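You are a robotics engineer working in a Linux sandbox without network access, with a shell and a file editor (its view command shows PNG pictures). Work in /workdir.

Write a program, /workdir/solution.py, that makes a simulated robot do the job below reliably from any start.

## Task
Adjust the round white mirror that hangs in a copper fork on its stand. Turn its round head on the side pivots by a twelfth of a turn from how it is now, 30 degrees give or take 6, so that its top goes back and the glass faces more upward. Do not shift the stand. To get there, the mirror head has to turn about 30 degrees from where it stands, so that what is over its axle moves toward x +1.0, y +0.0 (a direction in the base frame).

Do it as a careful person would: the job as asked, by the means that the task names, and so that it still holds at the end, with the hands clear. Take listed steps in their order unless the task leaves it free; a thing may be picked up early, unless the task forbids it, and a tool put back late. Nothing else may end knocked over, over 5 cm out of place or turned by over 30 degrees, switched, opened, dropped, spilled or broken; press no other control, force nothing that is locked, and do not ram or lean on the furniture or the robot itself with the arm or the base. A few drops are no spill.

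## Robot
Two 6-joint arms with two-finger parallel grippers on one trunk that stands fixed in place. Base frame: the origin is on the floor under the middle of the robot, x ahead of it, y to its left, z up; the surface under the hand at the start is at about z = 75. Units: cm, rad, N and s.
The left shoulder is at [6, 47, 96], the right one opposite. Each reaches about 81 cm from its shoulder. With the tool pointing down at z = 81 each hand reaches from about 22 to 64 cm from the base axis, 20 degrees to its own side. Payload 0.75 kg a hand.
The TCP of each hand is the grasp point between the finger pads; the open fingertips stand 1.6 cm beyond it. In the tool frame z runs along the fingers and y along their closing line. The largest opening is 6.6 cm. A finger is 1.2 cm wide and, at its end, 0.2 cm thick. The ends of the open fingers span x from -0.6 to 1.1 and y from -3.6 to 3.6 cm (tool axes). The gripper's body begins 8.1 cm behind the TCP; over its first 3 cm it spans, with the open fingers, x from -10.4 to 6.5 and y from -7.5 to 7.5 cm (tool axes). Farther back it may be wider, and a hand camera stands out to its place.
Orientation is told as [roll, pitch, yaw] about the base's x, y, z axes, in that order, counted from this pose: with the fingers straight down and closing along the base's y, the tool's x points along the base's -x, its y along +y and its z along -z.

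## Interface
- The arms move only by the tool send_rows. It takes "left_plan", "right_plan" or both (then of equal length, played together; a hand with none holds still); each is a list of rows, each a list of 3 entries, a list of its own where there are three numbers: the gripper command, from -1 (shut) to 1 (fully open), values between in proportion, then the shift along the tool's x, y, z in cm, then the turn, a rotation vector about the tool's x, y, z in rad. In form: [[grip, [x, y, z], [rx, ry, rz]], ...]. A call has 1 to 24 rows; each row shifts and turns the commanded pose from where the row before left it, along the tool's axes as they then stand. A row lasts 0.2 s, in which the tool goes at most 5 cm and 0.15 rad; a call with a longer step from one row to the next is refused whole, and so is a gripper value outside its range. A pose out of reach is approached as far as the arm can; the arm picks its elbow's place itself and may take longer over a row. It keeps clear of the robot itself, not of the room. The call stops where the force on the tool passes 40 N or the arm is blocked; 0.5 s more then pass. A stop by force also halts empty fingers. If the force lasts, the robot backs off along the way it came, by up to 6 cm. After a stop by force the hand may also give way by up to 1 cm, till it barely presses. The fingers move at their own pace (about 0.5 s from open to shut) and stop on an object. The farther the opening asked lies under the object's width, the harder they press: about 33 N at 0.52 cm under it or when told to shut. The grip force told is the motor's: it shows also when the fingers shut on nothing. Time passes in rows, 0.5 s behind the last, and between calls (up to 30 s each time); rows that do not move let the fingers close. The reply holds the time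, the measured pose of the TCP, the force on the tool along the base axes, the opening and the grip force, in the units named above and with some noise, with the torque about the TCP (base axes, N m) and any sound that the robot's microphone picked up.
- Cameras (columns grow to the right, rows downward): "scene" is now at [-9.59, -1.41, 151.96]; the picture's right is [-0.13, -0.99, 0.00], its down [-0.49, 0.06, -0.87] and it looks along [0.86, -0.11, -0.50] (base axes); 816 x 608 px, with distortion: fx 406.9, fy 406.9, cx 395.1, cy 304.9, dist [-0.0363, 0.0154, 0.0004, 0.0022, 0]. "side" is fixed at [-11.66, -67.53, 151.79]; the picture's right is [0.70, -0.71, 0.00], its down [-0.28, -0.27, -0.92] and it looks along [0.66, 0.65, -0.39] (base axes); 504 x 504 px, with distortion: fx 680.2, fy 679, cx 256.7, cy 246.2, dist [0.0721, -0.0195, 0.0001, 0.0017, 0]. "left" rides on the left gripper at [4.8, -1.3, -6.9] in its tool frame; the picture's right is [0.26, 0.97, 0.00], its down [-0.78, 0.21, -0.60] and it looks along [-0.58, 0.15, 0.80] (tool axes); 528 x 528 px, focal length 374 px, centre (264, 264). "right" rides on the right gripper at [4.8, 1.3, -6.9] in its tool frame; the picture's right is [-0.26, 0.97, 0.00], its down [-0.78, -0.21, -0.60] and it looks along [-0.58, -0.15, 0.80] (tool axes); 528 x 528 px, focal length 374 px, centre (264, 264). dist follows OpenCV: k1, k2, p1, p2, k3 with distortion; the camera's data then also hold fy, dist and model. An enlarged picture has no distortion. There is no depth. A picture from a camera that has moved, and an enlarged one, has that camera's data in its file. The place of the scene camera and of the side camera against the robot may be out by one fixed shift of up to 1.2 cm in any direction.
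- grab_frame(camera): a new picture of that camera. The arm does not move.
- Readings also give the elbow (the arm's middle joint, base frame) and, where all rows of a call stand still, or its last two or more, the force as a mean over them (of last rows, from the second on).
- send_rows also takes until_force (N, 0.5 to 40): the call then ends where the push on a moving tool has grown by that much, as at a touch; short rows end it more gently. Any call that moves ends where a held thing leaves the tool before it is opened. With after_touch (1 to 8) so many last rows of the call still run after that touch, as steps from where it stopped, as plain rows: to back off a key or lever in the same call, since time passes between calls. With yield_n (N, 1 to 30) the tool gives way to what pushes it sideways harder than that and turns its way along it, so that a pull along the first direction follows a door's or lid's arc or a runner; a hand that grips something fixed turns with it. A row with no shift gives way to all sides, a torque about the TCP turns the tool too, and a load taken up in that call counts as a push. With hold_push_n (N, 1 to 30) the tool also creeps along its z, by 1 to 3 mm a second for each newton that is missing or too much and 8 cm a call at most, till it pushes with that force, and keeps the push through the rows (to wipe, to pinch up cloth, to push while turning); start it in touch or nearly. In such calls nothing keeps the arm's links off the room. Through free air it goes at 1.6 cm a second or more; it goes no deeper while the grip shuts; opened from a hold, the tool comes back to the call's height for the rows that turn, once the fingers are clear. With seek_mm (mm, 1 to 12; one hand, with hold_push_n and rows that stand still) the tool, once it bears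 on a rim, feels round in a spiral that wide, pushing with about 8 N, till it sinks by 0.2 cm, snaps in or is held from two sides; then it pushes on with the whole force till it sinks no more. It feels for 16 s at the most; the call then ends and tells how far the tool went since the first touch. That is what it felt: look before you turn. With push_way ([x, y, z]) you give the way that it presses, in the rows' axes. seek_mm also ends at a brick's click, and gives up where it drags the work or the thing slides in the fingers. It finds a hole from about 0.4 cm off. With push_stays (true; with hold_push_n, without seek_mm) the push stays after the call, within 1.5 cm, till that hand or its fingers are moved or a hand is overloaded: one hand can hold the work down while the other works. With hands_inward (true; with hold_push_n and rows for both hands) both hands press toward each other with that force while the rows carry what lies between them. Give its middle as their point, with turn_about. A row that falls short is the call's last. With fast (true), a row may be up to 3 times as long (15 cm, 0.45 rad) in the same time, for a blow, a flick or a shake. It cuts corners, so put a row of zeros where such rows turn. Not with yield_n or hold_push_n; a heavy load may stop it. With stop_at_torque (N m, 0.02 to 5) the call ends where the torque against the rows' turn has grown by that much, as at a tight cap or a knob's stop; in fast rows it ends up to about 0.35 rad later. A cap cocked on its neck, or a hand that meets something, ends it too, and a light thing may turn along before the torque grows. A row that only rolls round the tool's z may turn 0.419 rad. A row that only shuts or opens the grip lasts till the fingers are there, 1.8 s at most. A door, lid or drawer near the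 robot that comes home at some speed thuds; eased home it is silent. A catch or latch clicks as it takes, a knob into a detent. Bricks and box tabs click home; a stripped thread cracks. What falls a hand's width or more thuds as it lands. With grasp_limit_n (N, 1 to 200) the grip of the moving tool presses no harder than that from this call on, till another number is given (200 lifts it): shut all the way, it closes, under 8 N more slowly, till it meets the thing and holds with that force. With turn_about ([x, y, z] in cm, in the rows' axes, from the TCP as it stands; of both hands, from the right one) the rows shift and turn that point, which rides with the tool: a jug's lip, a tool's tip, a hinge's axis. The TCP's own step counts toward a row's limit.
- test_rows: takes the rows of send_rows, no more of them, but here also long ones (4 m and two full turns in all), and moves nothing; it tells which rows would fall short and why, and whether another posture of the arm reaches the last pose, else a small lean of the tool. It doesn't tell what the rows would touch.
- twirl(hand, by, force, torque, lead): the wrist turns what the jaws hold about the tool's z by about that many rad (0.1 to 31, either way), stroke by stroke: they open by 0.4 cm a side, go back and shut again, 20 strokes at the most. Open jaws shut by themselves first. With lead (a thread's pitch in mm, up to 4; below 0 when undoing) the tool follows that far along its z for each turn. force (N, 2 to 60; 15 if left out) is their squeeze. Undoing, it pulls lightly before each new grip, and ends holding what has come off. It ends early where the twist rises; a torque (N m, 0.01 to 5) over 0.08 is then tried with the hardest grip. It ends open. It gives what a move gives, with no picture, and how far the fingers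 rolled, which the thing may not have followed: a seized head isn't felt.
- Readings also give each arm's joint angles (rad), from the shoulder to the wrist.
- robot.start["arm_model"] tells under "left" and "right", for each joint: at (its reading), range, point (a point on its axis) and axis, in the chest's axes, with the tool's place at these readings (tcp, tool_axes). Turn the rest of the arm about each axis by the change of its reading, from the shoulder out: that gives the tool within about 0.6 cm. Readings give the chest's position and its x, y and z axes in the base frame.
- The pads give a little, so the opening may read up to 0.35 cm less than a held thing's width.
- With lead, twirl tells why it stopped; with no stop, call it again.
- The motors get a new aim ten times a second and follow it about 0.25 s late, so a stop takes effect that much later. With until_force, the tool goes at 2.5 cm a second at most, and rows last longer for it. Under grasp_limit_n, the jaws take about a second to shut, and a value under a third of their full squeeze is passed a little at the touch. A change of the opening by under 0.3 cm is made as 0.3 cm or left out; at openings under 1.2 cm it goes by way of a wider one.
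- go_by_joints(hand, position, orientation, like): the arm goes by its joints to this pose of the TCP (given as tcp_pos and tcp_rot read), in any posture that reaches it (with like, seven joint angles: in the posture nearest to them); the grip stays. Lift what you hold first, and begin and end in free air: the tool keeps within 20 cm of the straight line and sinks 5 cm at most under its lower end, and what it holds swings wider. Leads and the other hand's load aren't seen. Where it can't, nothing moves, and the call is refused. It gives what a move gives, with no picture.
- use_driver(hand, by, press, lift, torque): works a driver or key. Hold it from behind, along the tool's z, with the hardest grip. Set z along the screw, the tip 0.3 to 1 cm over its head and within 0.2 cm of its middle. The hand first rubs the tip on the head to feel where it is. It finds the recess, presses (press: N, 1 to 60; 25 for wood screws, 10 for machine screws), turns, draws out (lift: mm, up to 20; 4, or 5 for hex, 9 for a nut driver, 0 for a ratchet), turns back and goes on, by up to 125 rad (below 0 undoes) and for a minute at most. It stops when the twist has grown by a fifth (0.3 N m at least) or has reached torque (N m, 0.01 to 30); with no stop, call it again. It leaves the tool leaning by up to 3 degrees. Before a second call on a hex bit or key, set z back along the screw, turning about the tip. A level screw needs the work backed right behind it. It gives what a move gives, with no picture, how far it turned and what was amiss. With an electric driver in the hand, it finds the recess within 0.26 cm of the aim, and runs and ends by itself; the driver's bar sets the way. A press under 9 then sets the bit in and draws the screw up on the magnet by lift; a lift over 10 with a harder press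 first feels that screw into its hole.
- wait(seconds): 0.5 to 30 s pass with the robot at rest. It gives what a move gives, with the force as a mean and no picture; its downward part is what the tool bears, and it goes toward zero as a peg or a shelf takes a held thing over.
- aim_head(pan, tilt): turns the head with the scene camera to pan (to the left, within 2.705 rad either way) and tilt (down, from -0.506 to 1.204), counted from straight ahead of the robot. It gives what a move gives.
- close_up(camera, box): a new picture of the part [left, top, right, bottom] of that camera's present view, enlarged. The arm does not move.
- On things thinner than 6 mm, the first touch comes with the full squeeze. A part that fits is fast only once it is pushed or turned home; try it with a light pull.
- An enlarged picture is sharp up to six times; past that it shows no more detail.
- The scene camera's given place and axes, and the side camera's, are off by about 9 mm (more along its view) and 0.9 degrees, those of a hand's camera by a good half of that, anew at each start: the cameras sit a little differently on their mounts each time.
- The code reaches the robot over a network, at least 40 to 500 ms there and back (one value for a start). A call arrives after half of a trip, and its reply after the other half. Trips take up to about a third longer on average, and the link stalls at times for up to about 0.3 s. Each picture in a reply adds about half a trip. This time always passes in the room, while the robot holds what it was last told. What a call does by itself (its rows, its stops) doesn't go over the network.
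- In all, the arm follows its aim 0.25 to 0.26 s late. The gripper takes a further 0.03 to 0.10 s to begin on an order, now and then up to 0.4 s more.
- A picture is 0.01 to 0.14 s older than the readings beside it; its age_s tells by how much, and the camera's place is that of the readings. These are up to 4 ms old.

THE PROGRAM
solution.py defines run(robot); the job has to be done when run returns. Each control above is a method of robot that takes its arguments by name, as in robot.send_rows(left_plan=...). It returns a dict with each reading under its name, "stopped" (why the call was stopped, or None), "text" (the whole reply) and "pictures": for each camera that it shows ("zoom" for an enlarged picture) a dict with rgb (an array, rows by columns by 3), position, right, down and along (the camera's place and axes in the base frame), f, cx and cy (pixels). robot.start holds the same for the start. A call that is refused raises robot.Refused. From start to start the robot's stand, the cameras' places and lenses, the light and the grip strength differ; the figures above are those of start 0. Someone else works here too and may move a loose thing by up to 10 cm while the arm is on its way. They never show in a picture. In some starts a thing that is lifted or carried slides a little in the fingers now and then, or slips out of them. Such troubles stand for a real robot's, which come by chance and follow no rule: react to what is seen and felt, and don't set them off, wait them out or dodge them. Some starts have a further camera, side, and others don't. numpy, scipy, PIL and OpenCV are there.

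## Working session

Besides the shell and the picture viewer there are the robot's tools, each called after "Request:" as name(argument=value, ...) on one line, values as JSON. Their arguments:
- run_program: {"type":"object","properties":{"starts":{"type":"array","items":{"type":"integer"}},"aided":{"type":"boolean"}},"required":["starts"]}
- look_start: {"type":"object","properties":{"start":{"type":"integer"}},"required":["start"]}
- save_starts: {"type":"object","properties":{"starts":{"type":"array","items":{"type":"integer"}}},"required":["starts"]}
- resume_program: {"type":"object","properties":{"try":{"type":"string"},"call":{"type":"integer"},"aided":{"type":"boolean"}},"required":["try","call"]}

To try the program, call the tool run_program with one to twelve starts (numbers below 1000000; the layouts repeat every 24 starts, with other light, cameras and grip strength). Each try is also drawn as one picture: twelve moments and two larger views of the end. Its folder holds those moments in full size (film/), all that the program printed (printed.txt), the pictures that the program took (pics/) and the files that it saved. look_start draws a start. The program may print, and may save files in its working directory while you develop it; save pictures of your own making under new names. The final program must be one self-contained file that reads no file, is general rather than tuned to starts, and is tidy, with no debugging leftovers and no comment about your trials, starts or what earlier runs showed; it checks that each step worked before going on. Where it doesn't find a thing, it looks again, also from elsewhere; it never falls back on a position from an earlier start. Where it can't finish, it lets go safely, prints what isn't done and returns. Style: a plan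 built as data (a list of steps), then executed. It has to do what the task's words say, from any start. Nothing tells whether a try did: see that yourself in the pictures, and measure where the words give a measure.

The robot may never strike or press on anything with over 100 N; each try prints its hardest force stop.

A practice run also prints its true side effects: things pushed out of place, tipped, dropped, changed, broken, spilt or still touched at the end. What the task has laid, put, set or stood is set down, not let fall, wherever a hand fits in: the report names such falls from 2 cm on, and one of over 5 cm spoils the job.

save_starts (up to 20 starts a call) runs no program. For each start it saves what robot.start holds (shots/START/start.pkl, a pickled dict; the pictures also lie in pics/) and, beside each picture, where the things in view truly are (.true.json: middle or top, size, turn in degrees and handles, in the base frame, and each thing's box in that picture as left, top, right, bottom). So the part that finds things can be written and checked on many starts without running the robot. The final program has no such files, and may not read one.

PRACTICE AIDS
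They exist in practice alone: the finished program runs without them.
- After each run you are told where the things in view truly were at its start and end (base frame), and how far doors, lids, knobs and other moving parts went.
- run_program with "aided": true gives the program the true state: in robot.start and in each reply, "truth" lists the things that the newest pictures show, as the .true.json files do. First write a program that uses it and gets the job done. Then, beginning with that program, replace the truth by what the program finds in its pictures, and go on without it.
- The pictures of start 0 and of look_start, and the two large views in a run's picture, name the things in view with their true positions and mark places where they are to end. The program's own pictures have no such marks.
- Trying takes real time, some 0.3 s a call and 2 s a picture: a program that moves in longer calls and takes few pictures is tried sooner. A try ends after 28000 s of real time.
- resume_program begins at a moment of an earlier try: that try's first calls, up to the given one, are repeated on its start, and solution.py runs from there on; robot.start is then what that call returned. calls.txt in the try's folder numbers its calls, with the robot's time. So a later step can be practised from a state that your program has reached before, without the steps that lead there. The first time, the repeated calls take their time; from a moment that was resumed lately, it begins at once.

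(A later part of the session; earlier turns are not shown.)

Request:
run_program(starts=[0], aided=true)

```text
start 0: the program ran to its end; ended at 4 s after 6 calls; force stops 0; side effects: none; picture: runs/003_start0/film.png
truly, at the start (base frame, cm): mirror head middle [51.2, -5.0, 96.0], turned to 0.0 degrees (shut 0.0, open 50.0); lid middle [55.0, 68.5, 87.7], turned -78.0 degrees
truly, at the end (base frame, cm): mirror head middle [51.2, -5.0, 96.0], turned to 0.0 degrees (shut 0.0, open 50.0); lid middle [55.0, 68.5, 87.7], turned -78.0 degrees
truly, parts that move: mirror head turns from 0 (shut) to 50 (open) degrees: 0 at the start, 0 to 0 on the way, 0 at the end
6, 'rgb': (606, 816, 3)}
{'position': array([-11.66, -67.53, 151.79]), 'right': array([ 0.7023, -0.7119,  0.    ]), 'down': array([-0.2768, -0.2731, -0.9213]), 'along': array([ 0.6558,  0.647 , -0.3889]), 'f': 1572.3, 'cx': 267.4, 'cy': -78.3, 'age_s': 0.02, 'rgb': (504, 504, 3)}
dict_keys(['stopped', 'text', 'time', 'left_tcp_pos', 'left_tcp_rot', 'left_force', 'left_mean force', 'left_torque', 'left_width', 'left_gripper_force', 'left_joint angles', 'left_elbow', 'right_tcp_pos', 'right_tcp_rot', 'right_force', 'right_mean force', 'right_torque', 'right_width', 'right_gripper_force', 'right_joint angles', 'right_elbow', "right joints allow a turn about the tool's z of", 'chest position', 'chest axes', 'head pan, tilt', 'truth', 'pictures']) dict_keys([]) time: 1.9
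left_tcp_pos: [30.07, 46.97, 115.8]
left_tcp_rot: [0.002, 0.007, 0.002]
left_force: [-0.4, 0.0, -1.2]
left_mean force: [-0.75, -0.51, -1.48]
left_torque: [0.06, -0.27, -0.02]
left_width: 6.61
left_gripper_force: 0.1
left_joint angles: [0.002, -0.335, 0.0, 1.585, -0.002, 1.901, 0.002]
left_elbow: [1.77, 46.99, 126.3]
right_tcp_pos: [30.04, -46.95, 115.81]
right_tcp_rot: [0.002, 0.007, -0.002]
right_force: [-0.6, -0.5, -0.6]
right_mean force: [-0.82, -0.34, -1.45]
right_torque: [0.1, -0.3, 0.03]
right_width: 6.61
right_gripper_force: 0.1
right_joint angles: [0.0, -0.335, 0.0, 1.585, 0.002, 1.901, 0.003]
right_elbow: [1.8, -47.01, 126.31]
right joints allow a turn about the tool's z of: [2.967, -2.967]
chest position: [0.01, 0.01, 96.0]
chest axes: [[1.0, 0.0, 0.0], [0.0, 1.0, 0.0], [0.0, 0.0, 1.0]]
head pan, tilt: [-0.126, 0.52]
right hand would fall short: row 1 (row 1: joint 5 at its end (1 is at the shoulder); short by 17.2 cm and 0.0 rad; no clear posture reaches the last pose from here)
dict_keys([]) time: 3.5
left_tcp_pos: [30.07, 46.97, 115.8]
left_tcp_rot: [0.002, 0.007, 0.002]
left_force: [-1.2, -0.8, -1.5]
left_torque: [0.05, -0.26, 0.01]
left_width: 6.61
left_gripper_force: 0.2
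left_joint angles: [0.002, -0.335, 0.0, 1.585, -0.002, 1.901, 0.002]
left_elbow: [1.77, 46.99, 126.3]
right_tcp_pos: [30.03, -46.95, 115.81]
right_tcp_rot: [0.002, 0.009, -0.002]
right_force: [-0.5, -1.2, -1.6]
right_torque: [0.09, -0.22, 0.02]
right_width: 6.61
right_gripper_force: 0.1
right_joint angles: [0.0, -0.335, 0.0, 1.583, 0.002, 1.901, 0.003]
right_elbow: [1.8, -47.01, 126.31]
chest position: [0.01, 0.01, 96.0]
chest axes: [[1.0, 0.0, 0.0], [0.0, 1.0, 0.0], [0.0, 0.0, 1.0]]
head pan, tilt: [0.0, 0.75]
```

```bash
cd /workdir; ls -R runs/003_start0; cat runs/003_start0/printed.txt | head -30; cat runs/003_start0/calls.txt
```

```text
runs/003_start0:
calls.txt
film
film.png
pics
printed.txt
solution.py

runs/003_start0/film:
00_0s.png
01_0s.png
02_0s.png
03_0s.png
04_0s.png
05_0s.png
06_4s.png
07_4s.png
08_4s.png
09_4s.png
10_4s.png
11_4s.png

runs/003_start0/pics:
000_left.json
000_left.png
000_right.json
000_right.png
000_scene.json
000_scene.png
000_side.json
000_side.png
001_zoom.json
001_zoom.png
002_zoom.json
002_zoom.png
003_zoom.json
003_zoom.png
[{'name': 'mirror head', 'centre': [51.2, -5.0, 96.0], 'handles': [[51.2, -5.0, 104.2]], 'moves': 'turns', 'axis': [0.0, 1.0, 0.0], 'pivot': [51.2, -5.0, 96.0], 'now': 0.0, 'shut_open': [0.0, 50.0]}, {'name': 'lid', 'centre': [55.0, 68.5, 87.7], 'size': [2.8, 2.8, 1.8], 'yaw': -78.0, 'tilt': 0, 'foot_top_z': [86.8, 88.6]}]
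[{'name': 'mirror head', 'centre': [51.2, -5.0, 96.0], 'handles': [[51.2, -5.0, 104.2]], 'moves': 'turns', 'axis': [0.0, 1.0, 0.0], 'pivot': [51.2, -5.0, 96.0], 'now': 0.0, 'shut_open': [0.0, 50.0]}]
{'position': array([ -9.59,  -1.41, 151.96]), 'right': array([-0.126, -0.992,  0.   ]), 'down': array([-0.4934,  0.0627, -0.8675]), 'along': array([ 0.8606, -0.1093, -0.4974]), 'f': 1431.8, 'cx': 480.7, 'cy': -116.7, 'age_s': 0.039, 'rgb': (606, 816, 3)} 3.52 times; it has an f, cx and cy of its own
{'position': array([ -9.59,  -1.41, 151.96]), 'right': array([-0.126, -0.992,  0.   ]), 'down': array([-0.4934,  0.0627, -0.8675]), 'along': array([ 0.8606, -0.1093, -0.4974]), 'f': 2444.4, 'cx': 536.6, 'cy': -253.0, 'age_s': 0.046, 'rgb': (606, 816, 3)}
{'position': array([-11.66, -67.53, 151.79]), 'right': array([ 0.7023, -0.7119,  0.    ]), 'down': array([-0.2768, -0.2731, -0.9213]), 'along': array([ 0.6558,  0.647 , -0.3889]), 'f': 1572.3, 'cx': 267.4, 'cy': -78.3, 'age_s': 0.02, 'rgb': (504, 504, 3)}
dict_keys(['stopped', 'text', 'time', 'left_tcp_pos', 'left_tcp_rot', 'left_force', 'left_mean force', 'left_torque', 'left_width', 'left_gripper_force', 'left_joint angles', 'left_elbow', 'right_tcp_pos', 'right_tcp_rot', 'right_force', 'right_mean force', 'right_torque', 'right_width', 'right_gripper_force', 'right_joint angles', 'right_elbow', "right joints allow a turn about the tool's z of", 'chest position', 'chest axes', 'head pan, tilt', 'truth', 'pictures']) dict_keys([]) time: 1.9
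left_tcp_pos: [30.07, 46.97, 115.8]
left_tcp_rot: [0.002, 0.007, 0.002]
left_force: [-0.4, 0.0, -1.2]
left_mean force: [-0.75, -0.51, -1.48]
left_torque: [0.06, -0.27, -0.02]
left_width: 6.61
left_gripper_force: 0.1
left_joint angles: [0.002, -0.335, 0.0, 1.585, -0.002, 1.901, 0.002]
left_elbow: [1.77, 46.99, 126.3]
right_tcp_pos: [30.04, -46.95, 115.81]
right_tcp_rot: [0.002, 0.007, -0.002]
right_force: [-0.6, -0.5, -0.6]
right_mean force: [-0.82, -0.34, -1.45]
right_torque: [0.1, -0.3, 0.03]
right_width: 6.61
right_gripper_force: 0.1
right_joint angles: [0.0, -0.335, 0.0, 1.585, 0.002, 1.901, 0.003]
right_elbow: [1.8, -47.01, 126.31]
right joints allow a turn about the tool's z of: [2.967, -2.967]
chest position: [0.01, 0.01, 96.0]
chest axes: [[1.0, 0.0, 0.0], [0.0, 1.0, 0.0], [0.0, 0.0, 1.0]]
head pan, tilt: [-0.126, 0.52]
right hand would fall short: row 1 (row 1: joint 5 at its end (1 is at the shoulder); short by 17.2 cm and 0.0 rad; no clear posture reaches the last pose from here)
dict_keys([]) time: 3.5
1 0.1 s close_up
2 0.5 s close_up
3 0.8 s close_up
4 1.9 s send_rows
5 2.1 s test_rows
6 3.5 s aim_head
```

View /workdir/runs/003_start0/film.png

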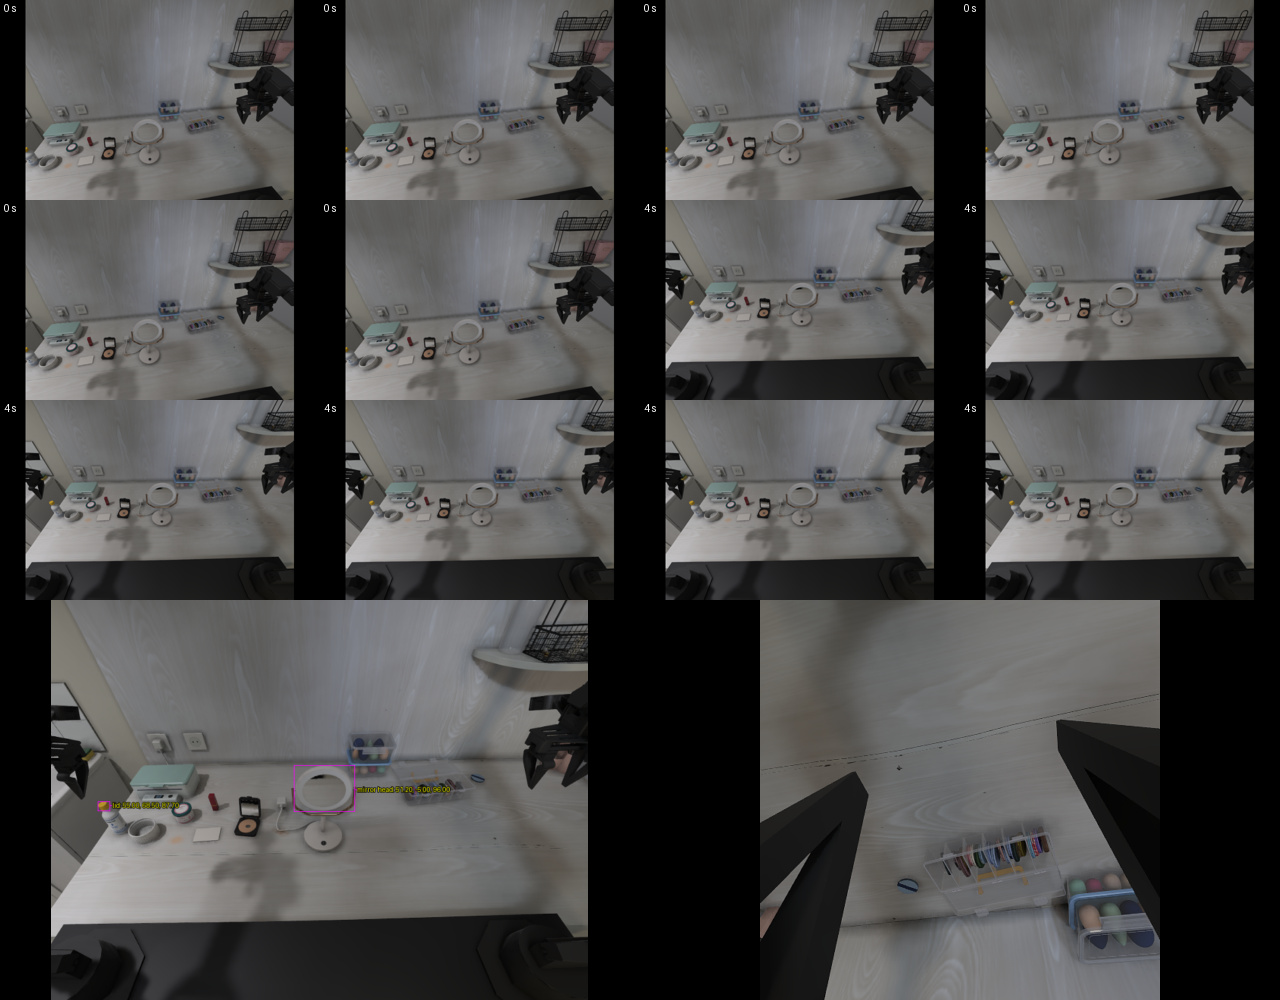

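View /workdir/runs/003_start0/pics/001_zoom.png

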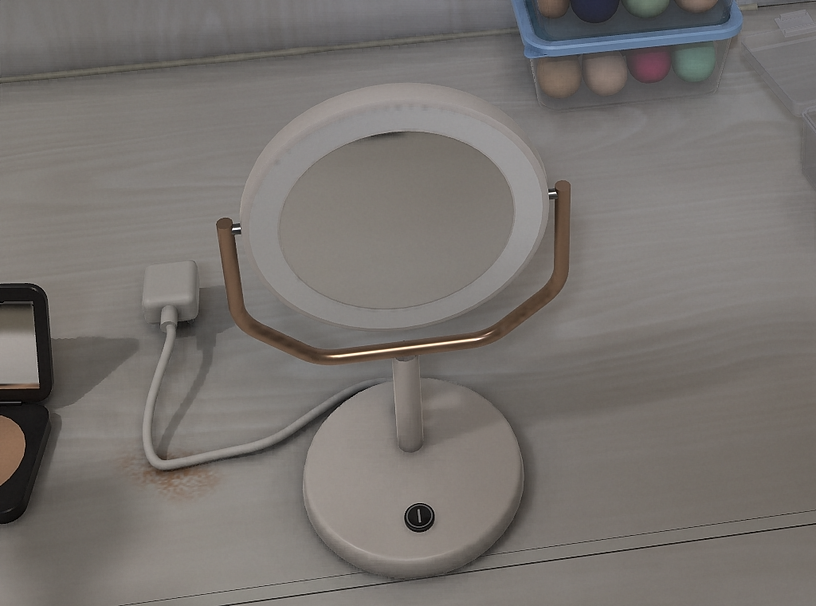

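View /workdir/runs/003_start0/pics/002_zoom.png

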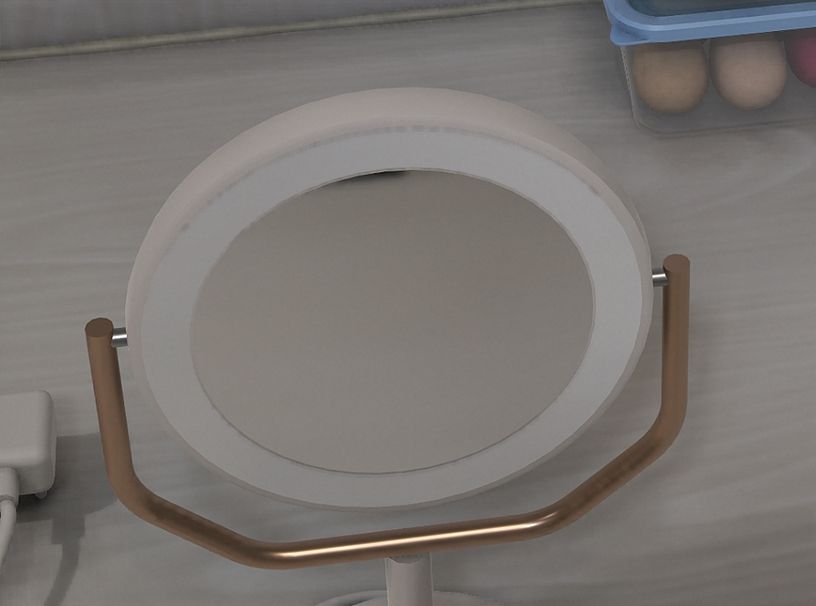

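View /workdir/runs/003_start0/pics/003_zoom.png

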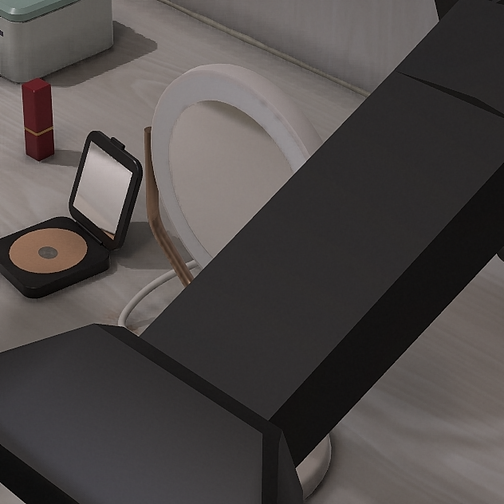

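```bash
cd /workdir; cat > kin.py <<'E'
import pickle,numpy as np
from scipy.spatial.transform import Rotation as Ro
from scipy.optimize import least_squares
s=pickle.load(open('shots/0/start.pkl','rb'))
def fk(q,h='right',all=False):
    m=s['arm_model'][h]; R=np.eye(3); t=np.zeros(3); pts=[]
    for i in range(7):
        a=np.array(m['axis'][i]); p=np.array(m['point'][i])
        pts.append(R@p+t+[0,0,96])
        if not a.any(): continue
        Ri=Ro.from_rotvec(a/np.linalg.norm(a)*(q[i]-m['at'][i])).as_matrix()
        t=t+R@(p-Ri@p); R=R@Ri
    P=R@np.array(m['tcp'])+t+[0,0,96]; T=R@np.array(m['tool_axes']).T
    return (P,T,np.array(pts)) if all else (P,T)
def ik(P,T,q0,h='right'):
    rg=np.array(s['arm_model'][h]['range']); rg[2]=[-1e-3,1e-3]
    def f(q):
        p,t=fk(q,h); return np.r_[p-P,20*Ro.from_matrix(t@T.T).as_rotvec()]
    r=least_squares(f,np.clip(q0,rg[:,0]+1e-4,rg[:,1]-1e-4),bounds=(rg[:,0],rg[:,1]))
    return r.x,np.linalg.norm(r.fun)
if __name__=='__main__':
  np.set_printoptions(precision=2,suppress=True,linewidth=150)
  q0=np.array(s['arm_model']['right']['at'])
  for C in ([51.2,-5,96],[46.2,-10,96]):
   C=np.array(C)
   for a,b in ((35,45),(35,60),(35,75)):
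    for sg in (1,-1):
      q=q0.copy()
      a_,b_=np.radians([a,b])
      z=np.array([0,np.sin(b_),-np.cos(b_)]); x=sg*np.array([0,np.cos(b_),np.sin(b_)]); T=np.c_[x,np.cross(z,x),z]
      g=8*np.array([0,-np.sin(a_),np.cos(a_)])
      # path from home
      P0,T0=fk(q0); P1=C+g-12*z; rv=Ro.from_matrix(T@T0.T).as_rotvec(); worst=0
      for u in np.linspace(0,1,15):
          q,e=ik(P0+u*(P1-P0),Ro.from_rotvec(u*rv).as_matrix()@T0,q); worst=max(worst,e)
      print(C,a,b,sg,'pre',q,round(worst,2))
      for th in (0,30,38):
          Rr=Ro.from_rotvec([0,np.radians(th),0]).as_matrix()
          q,e=ik(C+Rr@g,Rr@T,q); pts=fk(q,all=True)[2]
          print('     ',th,q,round(e,2),pts[5],np.linalg.norm(pts[5]-pts[1]).round(1))
E
python3 kin.py
```

```text
[51.2 -5.  96. ] 35 45 1 pre [0.32 0.43 0.   1.   0.74 1.45 1.9 ] 0.0
      0 [0.48 0.56 0.   1.07 0.74 1.2  1.88] 0.0 [ 51.2  -23.71 116.67] 54.9
      30 [0.39 1.03 0.   0.29 0.94 1.71 2.41] 1.65 [ 59.52 -24.75 113.38] 60.5
      38 [0.38 1.1  0.   0.23 1.02 1.75 2.52] 2.83 [ 60.47 -25.5  111.53] 60.6
[51.2 -5.  96. ] 35 45 -1 pre [ 0.32  0.43  0.    1.    0.74  1.46 -1.24] 0.0
      0 [ 0.48  0.56  0.    1.07  0.74  1.2  -1.26] 0.0 [ 51.21 -23.71 116.68] 54.9
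      30 [ 0.39  1.04  0.    0.29  0.94  1.72 -0.73] 1.66 [ 59.52 -24.74 113.39] 60.5
      38 [ 0.38  1.1   0.    0.22  1.02  1.75 -0.62] 2.84 [ 60.47 -25.5  111.53] 60.6
[51.2 -5.  96. ] 35 60 1 pre [0.21 0.37 0.   1.31 1.06 1.33 1.58] 0.0
      0 [0.42 0.52 0.   1.26 1.09 1.1  1.58] 0.0 [ 51.2  -26.89 112.53] 52.2
      30 [0.36 0.89 0.   0.67 1.12 1.5  2.2 ] 0.0 [ 59.46 -26.89 110.32] 58.9
      38 [ 0.35  1.04 -0.    0.44  1.17  1.6   2.39] 0.14 [ 61.2  -26.96 109.  ] 60.1
[51.2 -5.  96. ] 35 60 -1 pre [ 0.21  0.37  0.    1.31  1.06  1.33 -1.56] 0.0
      0 [ 0.42  0.52  0.    1.26  1.09  1.1  -1.56] 0.0 [ 51.21 -26.88 112.54] 52.2
      30 [ 0.36  0.89  0.    0.68  1.12  1.5  -0.95] 0.04 [ 59.43 -26.9  110.32] 58.9
      38 [ 0.35  1.03  0.    0.45  1.17  1.59 -0.75] 0.19 [ 61.14 -26.97 108.99] 60.1
[51.2 -5.  96. ] 35 75 1 pre [0.14 0.41 0.   1.51 1.37 1.35 1.26] 0.0
      0 [0.38 0.55 0.   1.39 1.45 1.13 1.28] 0.0 [ 51.2  -28.88 107.71] 50.1
      30 [0.34 0.77 0.   1.05 1.4  1.32 1.91] 0.0 [ 57.06 -28.88 106.15] 55.1
      38 [0.33 0.83 0.   0.96 1.4  1.36 2.06] 0.0 [ 58.41 -28.88 105.23] 56.2
[51.2 -5.  96. ] 35 75 -1 pre [ 0.14  0.41  0.    1.51  1.37  1.35 -1.88] 0.0
      0 [ 0.38  0.55  0.    1.39  1.45  1.13 -1.86] 0.0 [ 51.21 -28.88 107.73] 50.1
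      30 [ 0.34  0.77  0.    1.05  1.4   1.32 -1.23] 0.0 [ 57.07 -28.88 106.15] 55.1
      38 [ 0.33  0.83  0.    0.96  1.4   1.36 -1.08] 0.0 [ 58.43 -28.88 105.24] 56.2
[ 46.2 -10.   96. ] 35 45 1 pre [0.24 0.19 0.   1.36 0.77 1.42 1.76] 0.0
      0 [0.43 0.31 0.   1.47 0.79 1.13 1.73] 0.0 [ 46.2  -28.71 116.67] 48.8
      30 [0.35 0.69 0.   0.92 0.91 1.63 2.15] 0.0 [ 56.53 -28.71 113.9 ] 56.6
      38 [0.33 0.82 0.   0.75 0.97 1.76 2.29] 0.0 [ 58.92 -28.71 112.29] 58.3
[ 46.2 -10.   96. ] 35 45 -1 pre [ 0.24  0.19  0.    1.36  0.77  1.42 -1.38] 0.0
      0 [ 0.43  0.31  0.    1.47  0.79  1.13 -1.41] 0.0 [ 46.21 -28.71 116.68] 48.8
      30 [ 0.35  0.69  0.    0.92  0.91  1.64 -0.99] 0.0 [ 56.54 -28.71 113.91] 56.7
      38 [ 0.33  0.82  0.    0.74  0.97  1.76 -0.85] 0.0 [ 58.94 -28.71 112.29] 58.3
[ 46.2 -10.   96. ] 35 60 1 pre [0.12 0.17 0.   1.6  1.07 1.37 1.45] 0.0
      0 [0.36 0.31 0.   1.61 1.15 1.1  1.42] 0.0 [ 46.2  -31.89 112.53] 46.0
      30 [0.3  0.59 0.   1.22 1.14 1.45 1.95] 0.0 [ 54.47 -31.89 110.32] 52.7
      38 [0.29 0.67 0.   1.12 1.17 1.53 2.08] 0.0 [ 56.38 -31.89 109.03] 54.2
[ 46.2 -10.   96. ] 35 60 -1 pre [ 0.12  0.17  0.    1.6   1.07  1.37 -1.69] 0.0
      0 [ 0.36  0.31  0.    1.61  1.15  1.1  -1.72] 0.0 [ 46.21 -31.88 112.54] 46.0
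      30 [ 0.3   0.59  0.    1.22  1.14  1.45 -1.2 ] 0.0 [ 54.48 -31.88 110.32] 52.8
      38 [ 0.29  0.67  0.    1.12  1.16  1.53 -1.06] 0.0 [ 56.39 -31.88 109.03] 54.2
[ 46.2 -10.   96. ] 35 75 1 pre [0.04 0.25 0.   1.77 1.35 1.43 1.15] 0.0
      0 [0.32 0.35 0.   1.72 1.48 1.17 1.13] 0.0 [ 46.2  -33.88 107.71] 43.9
      30 [0.28 0.54 0.   1.46 1.42 1.35 1.71] 0.0 [ 52.06 -33.88 106.15] 49.0
      38 [0.27 0.6  0.   1.39 1.42 1.39 1.85] 0.0 [ 53.41 -33.88 105.23] 50.1
[ 46.2 -10.   96. ] 35 75 -1 pre [ 0.04  0.25  0.    1.76  1.35  1.43 -1.99] 0.0
      0 [ 0.32  0.35  0.    1.72  1.48  1.17 -2.01] 0.0 [ 46.21 -33.88 107.73] 43.9
      30 [ 0.28  0.54  0.    1.46  1.42  1.35 -1.43] 0.0 [ 52.07 -33.88 106.15] 49.0
      38 [ 0.27  0.6   0.    1.39  1.42  1.39 -1.29] 0.0 [ 53.42 -33.88 105.24] 50.1
```

```bash
cd /workdir; cat > solution.py <<'E'
import numpy as np, pickle
from scipy.spatial.transform import Rotation as Ro
np.set_printoptions(precision=2,suppress=True,linewidth=170)
R0=np.diag([-1.,1,-1])
def pose(r): return np.array(r['right_tcp_pos']), Ro.from_euler('xyz',r['right_tcp_rot']).as_matrix()@R0
LOG=[]
def run(robot):
    s=robot.start
    def mir(r): return [t for t in r['truth'] if 'mirror' in t['name']][0]
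    C=np.array(mir(s)['centre'])
    cmd=list(pose(s))
    def show(tag,r):
        p,R=pose(r)
        m=[t for t in r['truth'] if 'mirror' in t['name']]
        print(tag,r['time'],r['stopped'],'err',p-cmd[0],np.degrees(Ro.from_matrix(R@cmd[1].T).as_rotvec()),'F',r['right_force'],'T',r['right_torque'],'w',r['right_width'],r['right_gripper_force'],m and (m[0]['now'],m[0]['centre']))
    def path(poses,g,tag='',**k):
        rows=[]
        for p,R in poses:
            rows.append([g,(cmd[1].T@(p-cmd[0])).tolist(),Ro.from_matrix(cmd[1].T@R).as_rotvec().tolist()])
            cmd[:]=[p,R]
        for i in range(0,len(rows),24):
            r=robot.send_rows(right_plan=rows[i:i+24],**k)
        show(tag,r); return r
    def line(p,R,g,step=3,tag='',**k):
        rv=Ro.from_matrix(R@cmd[1].T).as_rotvec()
        n=int(max(np.linalg.norm(p-cmd[0])/step,np.linalg.norm(rv)/0.12))+1
        return path([(cmd[0]+(p-cmd[0])*u,Ro.from_rotvec(rv*u).as_matrix()@cmd[1]) for u in np.arange(1,n+1)/n],g,tag,**k)
    def snap(tag,hand=True):
        p=robot.grab_frame(camera='scene')['pictures']['scene'] if 'sc' not in st else st['sc']
        st['sc']=p
        d=C-[0,0,2]-p['position']; z=d@p['along']; u,v=p['cx']+p['f']*(d@p['right'])/z, p['cy']+p['f']*(d@p['down'])/z
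        h=p['f']*14/z
        r=robot.close_up(camera='scene',box=[int(u-h*1.34),int(v-h),int(u+h*1.34),int(v+h)]); LOG.append((tag,'zoom',r))
        if hand:
            r=robot.grab_frame(camera='right'); LOG.append((tag,'right',r))
        print('   ',tag,r.get('truth'))
    st={}
    robot.aim_head(pan=-0.08,tilt=0.8)
    snap('start',False)
    a,b=np.radians([35,72])
    z=np.array([0,np.sin(b),-np.cos(b)]); x=np.array([0,np.cos(b),np.sin(b)]); T=np.c_[x,np.cross(z,x),z]
    g=7.9*np.array([0,-np.sin(a),np.cos(a)])
    line(C+g-16*z,T,1,tag='pre16'); snap('pre16')
    line(C+g-10*z,T,1,tag='pre10'); snap('pre10')
    line(C+g-6*z,T,1,tag='pre6'); snap('pre6')
    line(C+g,T,1,step=1,tag='at'); snap('at')
    path([tuple(cmd)],-1,'shut',grasp_limit_n=12); snap('shut')
    for th0 in (0,10,20):
        ps=[]
        for th in np.arange(th0+2,th0+11,2):
            Rr=Ro.from_rotvec([0,np.radians(th),0]).as_matrix(); ps.append((C+Rr@g,Rr@T))
        path(ps,-1,f'turn{th}'); snap(f'turn{th}')
    path([tuple(cmd)],1,'open'); snap('open')
    line(cmd[0]-10*cmd[1][:,2],cmd[1],1,step=1.5,tag='back'); snap('back')
    pickle.dump(LOG,open('log.pkl','wb'))
E
```

```text
(no output)
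```

Request:
run_program(starts=[0], aided=true)

```text
start 0: the program ran to its end; ended at 31 s after 33 calls; force stops 0; side effects: none; picture: runs/004_start0/film.png
truly, at the start (base frame, cm): mirror head middle [51.2, -5.0, 96.0], turned to 0.0 degrees (shut 0.0, open 50.0); lid middle [55.0, 68.5, 87.7], turned -78.0 degrees
truly, at the end (base frame, cm): mirror head middle [52.1, -5.9, 96.0], turned to 0.2 degrees (shut 0.0, open 50.0); lighted mirror middle [50.9, -6.1, 85.8], turned -79.0 degrees; mirror light button middle [46.9, -6.9, 76.8], slid to -0.0 (shut 0.0, open 0.2); locking flap middle [81.3, -26.8, 89.3], turned to -0.0 degrees (shut 0.0, open 100.0); stained powder puff middle [68.1, -39.3, 77.9]; oval makeup sponge middle [85.4, -23.6, 85.5]; powder puff middle [68.2, -40.5, 77.8]; tub lid middle [87.8, -26.8, 90.4], turned -90.0 degrees; teardrop makeup sponge middle [85.4, -27.9, 85.4]; mini makeup sponge middle [86.5, -20.5, 84.9]; lighted mirror cord middle [56.0, 5.6, 76.2]; powder puff middle [68.8, -41.2, 77.9]; powder puff middle [69.0, -42.0, 78.0]; oval makeup sponge middle [85.4, -32.1, 85.6]; clip-lid sponge tub middle [87.6, -26.8, 86.5], turned -90.0 degrees; powder puff middle [68.7, -43.8, 77.7]
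truly, parts that move: mirror head turns from 0 (shut) to 50 (open) degrees: 0 at the start, 0 to 0.2 on the way, 0.2 at the end; locking flap turns from 0 (shut) to 100 (open) degrees: -0 at the start, -0 to -0 on the way, -0 at the end; mirror light button slides from 0 (shut) to 2 (open) mm: -0 at the start, -0 to -0 on the way, -0 at the end; powder compact lid turns from 0 (shut) to 125 (open) degrees: 110 at the start, 110 to 110 on the way, 110 at the end
rror', 'centre': [50.9, -6.1, 85.8], 'size': [19.7, 13.6, 21.5], 'yaw': -79.0, 'tilt': 0, 'foot_top_z': [75.0, 96.5]}, {'name': 'mirror light button', 'centre': [46.9, -6.9, 76.8], 'handles': [[46.9, -6.9, 77.0]], 'moves': 'slides', 'axis': [0.0, 0.0, -1.0], 'now': -0.0, 'shut_open': [0.0, 0.2]}, {'name': 'locking flap', 'centre': [81.3, -26.8, 89.3], 'handles': [[81.1, -26.8, 88.4]], 'moves': 'turns', 'axis': [0.0, 1.0, 0.0], 'pivot': [81.3, -26.8, 90.6], 'now': -0.0, 'shut_open': [0.0, 100.0]}, {'name': 'stained powder puff', 'centre': [68.1, -39.3, 77.9], 'corners': [[70.6, -39.4, 78.1], [70.5, -38.5, 78.1], [65.5, -39.2, 77.7], [65.7, -40.1, 77.7]], 'top_z': 80.5}, {'name': 'oval makeup sponge', 'centre': [85.4, -23.6, 85.5], 'corners': [[87.3, -23.1, 85.6], [84.8, -21.7, 85.5], [83.4, -24.2, 85.6], [85.9, -25.6, 84.4]], 'top_z': 88.4}, {'name': 'powder puff', 'centre': [68.2, -40.5, 77.8], 'corners': [[70.8, -40.2, 78.3], [70.6, -39.7, 77.6], [65.7, -40.6, 78.1], [65.8, -41.1, 77.4]], 'top_z': 80.4}, {'name': 'tub lid', 'centre': [87.8, -26.8, 90.4], 'size': [18.3, 12.9, 0.8], 'yaw': -90.0, 'tilt': 0, 'foot_top_z': [90.0, 90.9]}, {'name': 'teardrop makeup sponge', 'centre': [85.4, -27.9, 85.4], 'corners': [[87.3, -27.4, 84.4], [84.9, -25.9, 84.4], [83.4, -28.4, 84.4], [85.9, -29.8, 84.4]], 'top_z': 88.7}, {'name':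 'mini makeup sponge', 'centre': [86.5, -20.5, 84.9], 'corners': [[87.9, -20.8, 83.1], [86.8, -19.2, 84.0], [85.2, -20.3, 85.0], [85.5, -21.3, 84.4]], 'top_z': 87.6}, {'name': 'lighted mirror cord', 'centre': [56.0, 5.6, 76.2], 'corners': [[62.0, 10.0, 78.2], [53.4, 11.0, 75.7], [57.6, -4.8, 75.8], [57.6, -4.8, 75.8]], 'top_z': 78.2}, {'name': 'powder puff', 'centre': [68.8, -41.2, 77.9], 'corners': [[71.4, -41.1, 78.4], [71.3, -40.5, 77.8], [66.3, -41.3, 78.0], [66.4, -42.0, 77.9]], 'top_z': 80.5}, {'name': 'powder puff', 'centre': [69.0, -42.0, 78.0], 'corners': [[71.8, -41.8, 78.1], [71.7, -41.5, 78.1], [66.4, -42.1, 77.3], [66.3, -42.6, 77.8]], 'top_z': 80.7}, {'name': 'oval makeup sponge', 'centre': [85.4, -32.1, 85.6], 'corners': [[87.4, -31.6, 85.6], [84.9, -30.1, 85.6], [83.4, -32.6, 85.6], [85.9, -34.0, 85.6]], 'top_z': 88.6}, {'name': 'clip-lid sponge tub', 'centre': [87.6, -26.8, 86.5], 'size': [17.3, 12.3, 8.1], 'yaw': -90.0, 'tilt': 0, 'foot_top_z': [82.5, 90.6]}, {'name': 'powder puff', 'centre': [68.7, -43.8, 77.7], 'corners': [[71.1, -43.9, 78.2], [71.0, -43.1, 76.9], [66.2, -43.7, 77.3], [66.4, -44.6, 78.5]], 'top_z': 80.2}]
```

```bash
cd /workdir; grep -v '^    ' runs/004_start0/printed.txt | cut -c1-250; ls runs/004_start0 runs/004_start0/pics; python3 - <<'E'
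import pickle,cv2,numpy as np
L=pickle.load(open('/workdir/runs/004_start0/log.pkl','rb'))
for tag,k,r in L:
    print(tag,k,[ (t['name'],t['centre'],t.get('now'),t.get('yaw'),t.get('tilt')) for t in r.get('truth',[]) if t['name'] in('mirror head','lighted mirror')])
Z=[cv2.resize(r['pictures']['zoom']['rgb'][...,::-1],(544,404),interpolation=cv2.INTER_AREA) for t,k,r in L if k=='zoom']
Z+= [Z[0]*0]*(12-len(Z))
cv2.imwrite('/tmp/z.png',np.vstack([np.hstack(Z[i*3:i*3+3]) for i in range(4)]))
H=[r['pictures']['right']['rgb'][...,::-1] for t,k,r in L if k=='right']
cv2.imwrite('/tmp/h.png',np.vstack([np.hstack(H[i*3:i*3+3]) for i in range(3)]))
E
```

```text
pre16 6.0 None err [-0.05 -0.19  0.2 ] [-0.88 -0.82  0.35] F [3.7, -1.5, 5.1] T [-0.08, 0.05, 0.28] w 6.61 0.1 (0.0, [51.2, -5.0, 96.0])
pre10 8.0 None err [-0.06 -0.35 -0.24] [-0.72  0.35  0.16] F [-16.6, -3.6, -0.6] T [-0.1, 0.04, 0.34] w 6.61 0.1 (0.0, [51.2, -5.0, 96.0])
pre6 9.8 None err [ 0.01 -0.32 -0.31] [-0.84  0.26  0.23] F [-16.6, -5.9, -1.7] T [-0.07, -0.03, 0.36] w 6.61 0.2 (0.0, [51.2, -5.0, 96.0])
at 12.6 None err [-0.11 -0.3  -0.39] [-0.9   0.13  0.08] F [-17.2, -7.6, -0.3] T [-0.08, 0.02, 0.38] w 6.61 0.1 (0.0, [51.2, -5.0, 96.0])
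shut 17.5 None err [ 0.29 -0.29 -0.32] [-0.61  0.29 -0.46] F [-12.1, -6.6, 1.0] T [0.19, 0.02, -0.04] w 1.88 9.7 (-0.0, [51.1, -5.2, 96.0])
turn10 19.9 None err [ 0.08 -0.1   0.02] [-0.5  -1.46  0.28] F [-20.5, -7.0, 0.1] T [0.2, -0.49, -0.29] w 1.94 12.0 (0.0, [51.7, -5.1, 96.1])
turn20 22.4 None err [ 0.13 -0.07  0.38] [ 0.08 -2.32  0.25] F [-14.1, -5.6, 3.0] T [0.0, -0.57, -0.23] w 2.15 13.5 (0.1, [52.5, -5.1, 96.2])
turn30 25.0 None err [ 0.23 -0.02  0.89] [ 0.58 -2.94  0.29] F [-15.7, -5.7, 4.6] T [0.25, -0.69, -0.05] w 2.41 13.4 (0.2, [53.3, -5.2, 96.4])
open 26.8 None err [ 0.23  0.01 -0.33] [-0.64  0.12  0.03] F [-24.2, -8.9, -1.1] T [0.13, -0.09, -0.36] w 6.61 0.1 (0.2, [52.1, -5.8, 96.0])
back 29.7 None err [ 0.42  0.18 -2.26] [-0.76  2.22 -0.07] F [13.6, 3.7, -4.4] T [0.07, -0.06, -0.33] w 6.61 0.1 (0.2, [52.1, -5.9, 96.0])
runs/004_start0:
calls.txt
film
film.png
log.pkl
pics
printed.txt
solution.py

runs/004_start0/pics:
000_left.json
000_left.png
000_right.json
000_right.png
000_scene.json
000_scene.png
000_side.json
000_side.png
002_scene.json
002_scene.png
003_zoom.json
003_zoom.png
005_zoom.json
005_zoom.png
006_right.json
006_right.png
009_zoom.json
009_zoom.png
010_right.json
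010_right.png
012_zoom.json
012_zoom.png
013_right.json
013_right.png
015_zoom.json
015_zoom.png
016_right.json
016_right.png
019_zoom.json
019_zoom.png
020_right.json
020_right.png
023_zoom.json
023_zoom.png
024_right.json
024_right.png
026_zoom.json
026_zoom.png
027_right.json
027_right.png
030_zoom.json
030_zoom.png
031_right.json
031_right.png
033_zoom.json
033_zoom.png
034_right.json
034_right.png
036_zoom.json
036_zoom.png
037_right.json
037_right.png
start zoom [('mirror head', [51.2, -5.0, 96.0], 0.0, None, None)]
pre16 zoom [('mirror head', [51.2, -5.0, 96.0], 0.0, None, None), ('lighted mirror', [50.0, -5.0, 85.8], None, -90.0, 0)]
pre16 right [('mirror head', [51.2, -5.0, 96.0], 0.0, None, None), ('lighted mirror', [50.0, -5.0, 85.8], None, -90.0, 0)]
pre10 zoom [('mirror head', [51.2, -5.0, 96.0], 0.0, None, None), ('lighted mirror', [50.0, -5.0, 85.8], None, -90.0, 0)]
pre10 right [('mirror head', [51.2, -5.0, 96.0], 0.0, None, None), ('lighted mirror', [50.0, -5.0, 85.8], None, -90.0, 0)]
pre6 zoom [('mirror head', [51.2, -5.0, 96.0], 0.0, None, None), ('lighted mirror', [50.0, -5.0, 85.8], None, -90.0, 0)]
pre6 right [('mirror head', [51.2, -5.0, 96.0], 0.0, None, None), ('lighted mirror', [50.0, -5.0, 85.8], None, -90.0, 0)]
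at zoom [('mirror head', [51.2, -5.0, 96.0], 0.0, None, None), ('lighted mirror', [50.0, -5.0, 85.8], None, -90.0, 0)]
at right [('mirror head', [51.2, -5.0, 96.0], 0.0, None, None), ('lighted mirror', [50.0, -5.0, 85.8], None, -90.0, 0)]
shut zoom [('mirror head', [51.1, -5.2, 96.0], -0.0, None, None), ('lighted mirror', [49.9, -5.2, 85.8], None, -92.0, 0)]
shut right [('mirror head', [51.1, -5.2, 96.0], -0.0, None, None), ('lighted mirror', [49.9, -5.2, 85.8], None, -92.0, 0)]
turn10 zoom [('mirror head', [51.7, -5.1, 96.1], 0.0, None, None), ('lighted mirror', [50.3, -5.2, 85.9], None, -89.0, 1)]
turn10 right [('mirror head', [51.7, -5.1, 96.1], 0.0, None, None), ('lighted mirror', [50.3, -5.2, 85.9], None, -89.0, 1)]
turn20 zoom [('mirror head', [52.5, -5.1, 96.2], 0.1, None, None), ('lighted mirror', [50.8, -5.4, 86.1], None, -87.0, 3)]
turn20 right [('mirror head', [52.5, -5.1, 96.2], 0.1, None, None), ('lighted mirror', [50.8, -5.4, 86.1], None, -87.0, 3)]
turn30 zoom [('mirror head', [53.3, -5.2, 96.4], 0.2, None, None), ('lighted mirror', [51.3, -5.5, 86.3], None, -85.0, 5)]
turn30 right [('mirror head', [53.3, -5.2, 96.4], 0.2, None, None), ('lighted mirror', [51.3, -5.5, 86.3], None, -85.0, 5)]
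open zoom [('mirror head', [52.1, -5.8, 96.0], 0.2, None, None), ('lighted mirror', [50.9, -6.0, 85.8], None, -80.0, 0)]
open right [('mirror head', [52.1, -5.8, 96.0], 0.2, None, None), ('lighted mirror', [50.9, -6.0, 85.8], None, -80.0, 0)]
back zoom [('mirror head', [52.1, -5.9, 96.0], 0.2, None, None), ('lighted mirror', [50.9, -6.1, 85.8], None, -79.0, 0)]
back right [('mirror head', [52.1, -5.9, 96.0], 0.2, None, None), ('lighted mirror', [50.9, -6.1, 85.8], None, -79.0, 0)]
```

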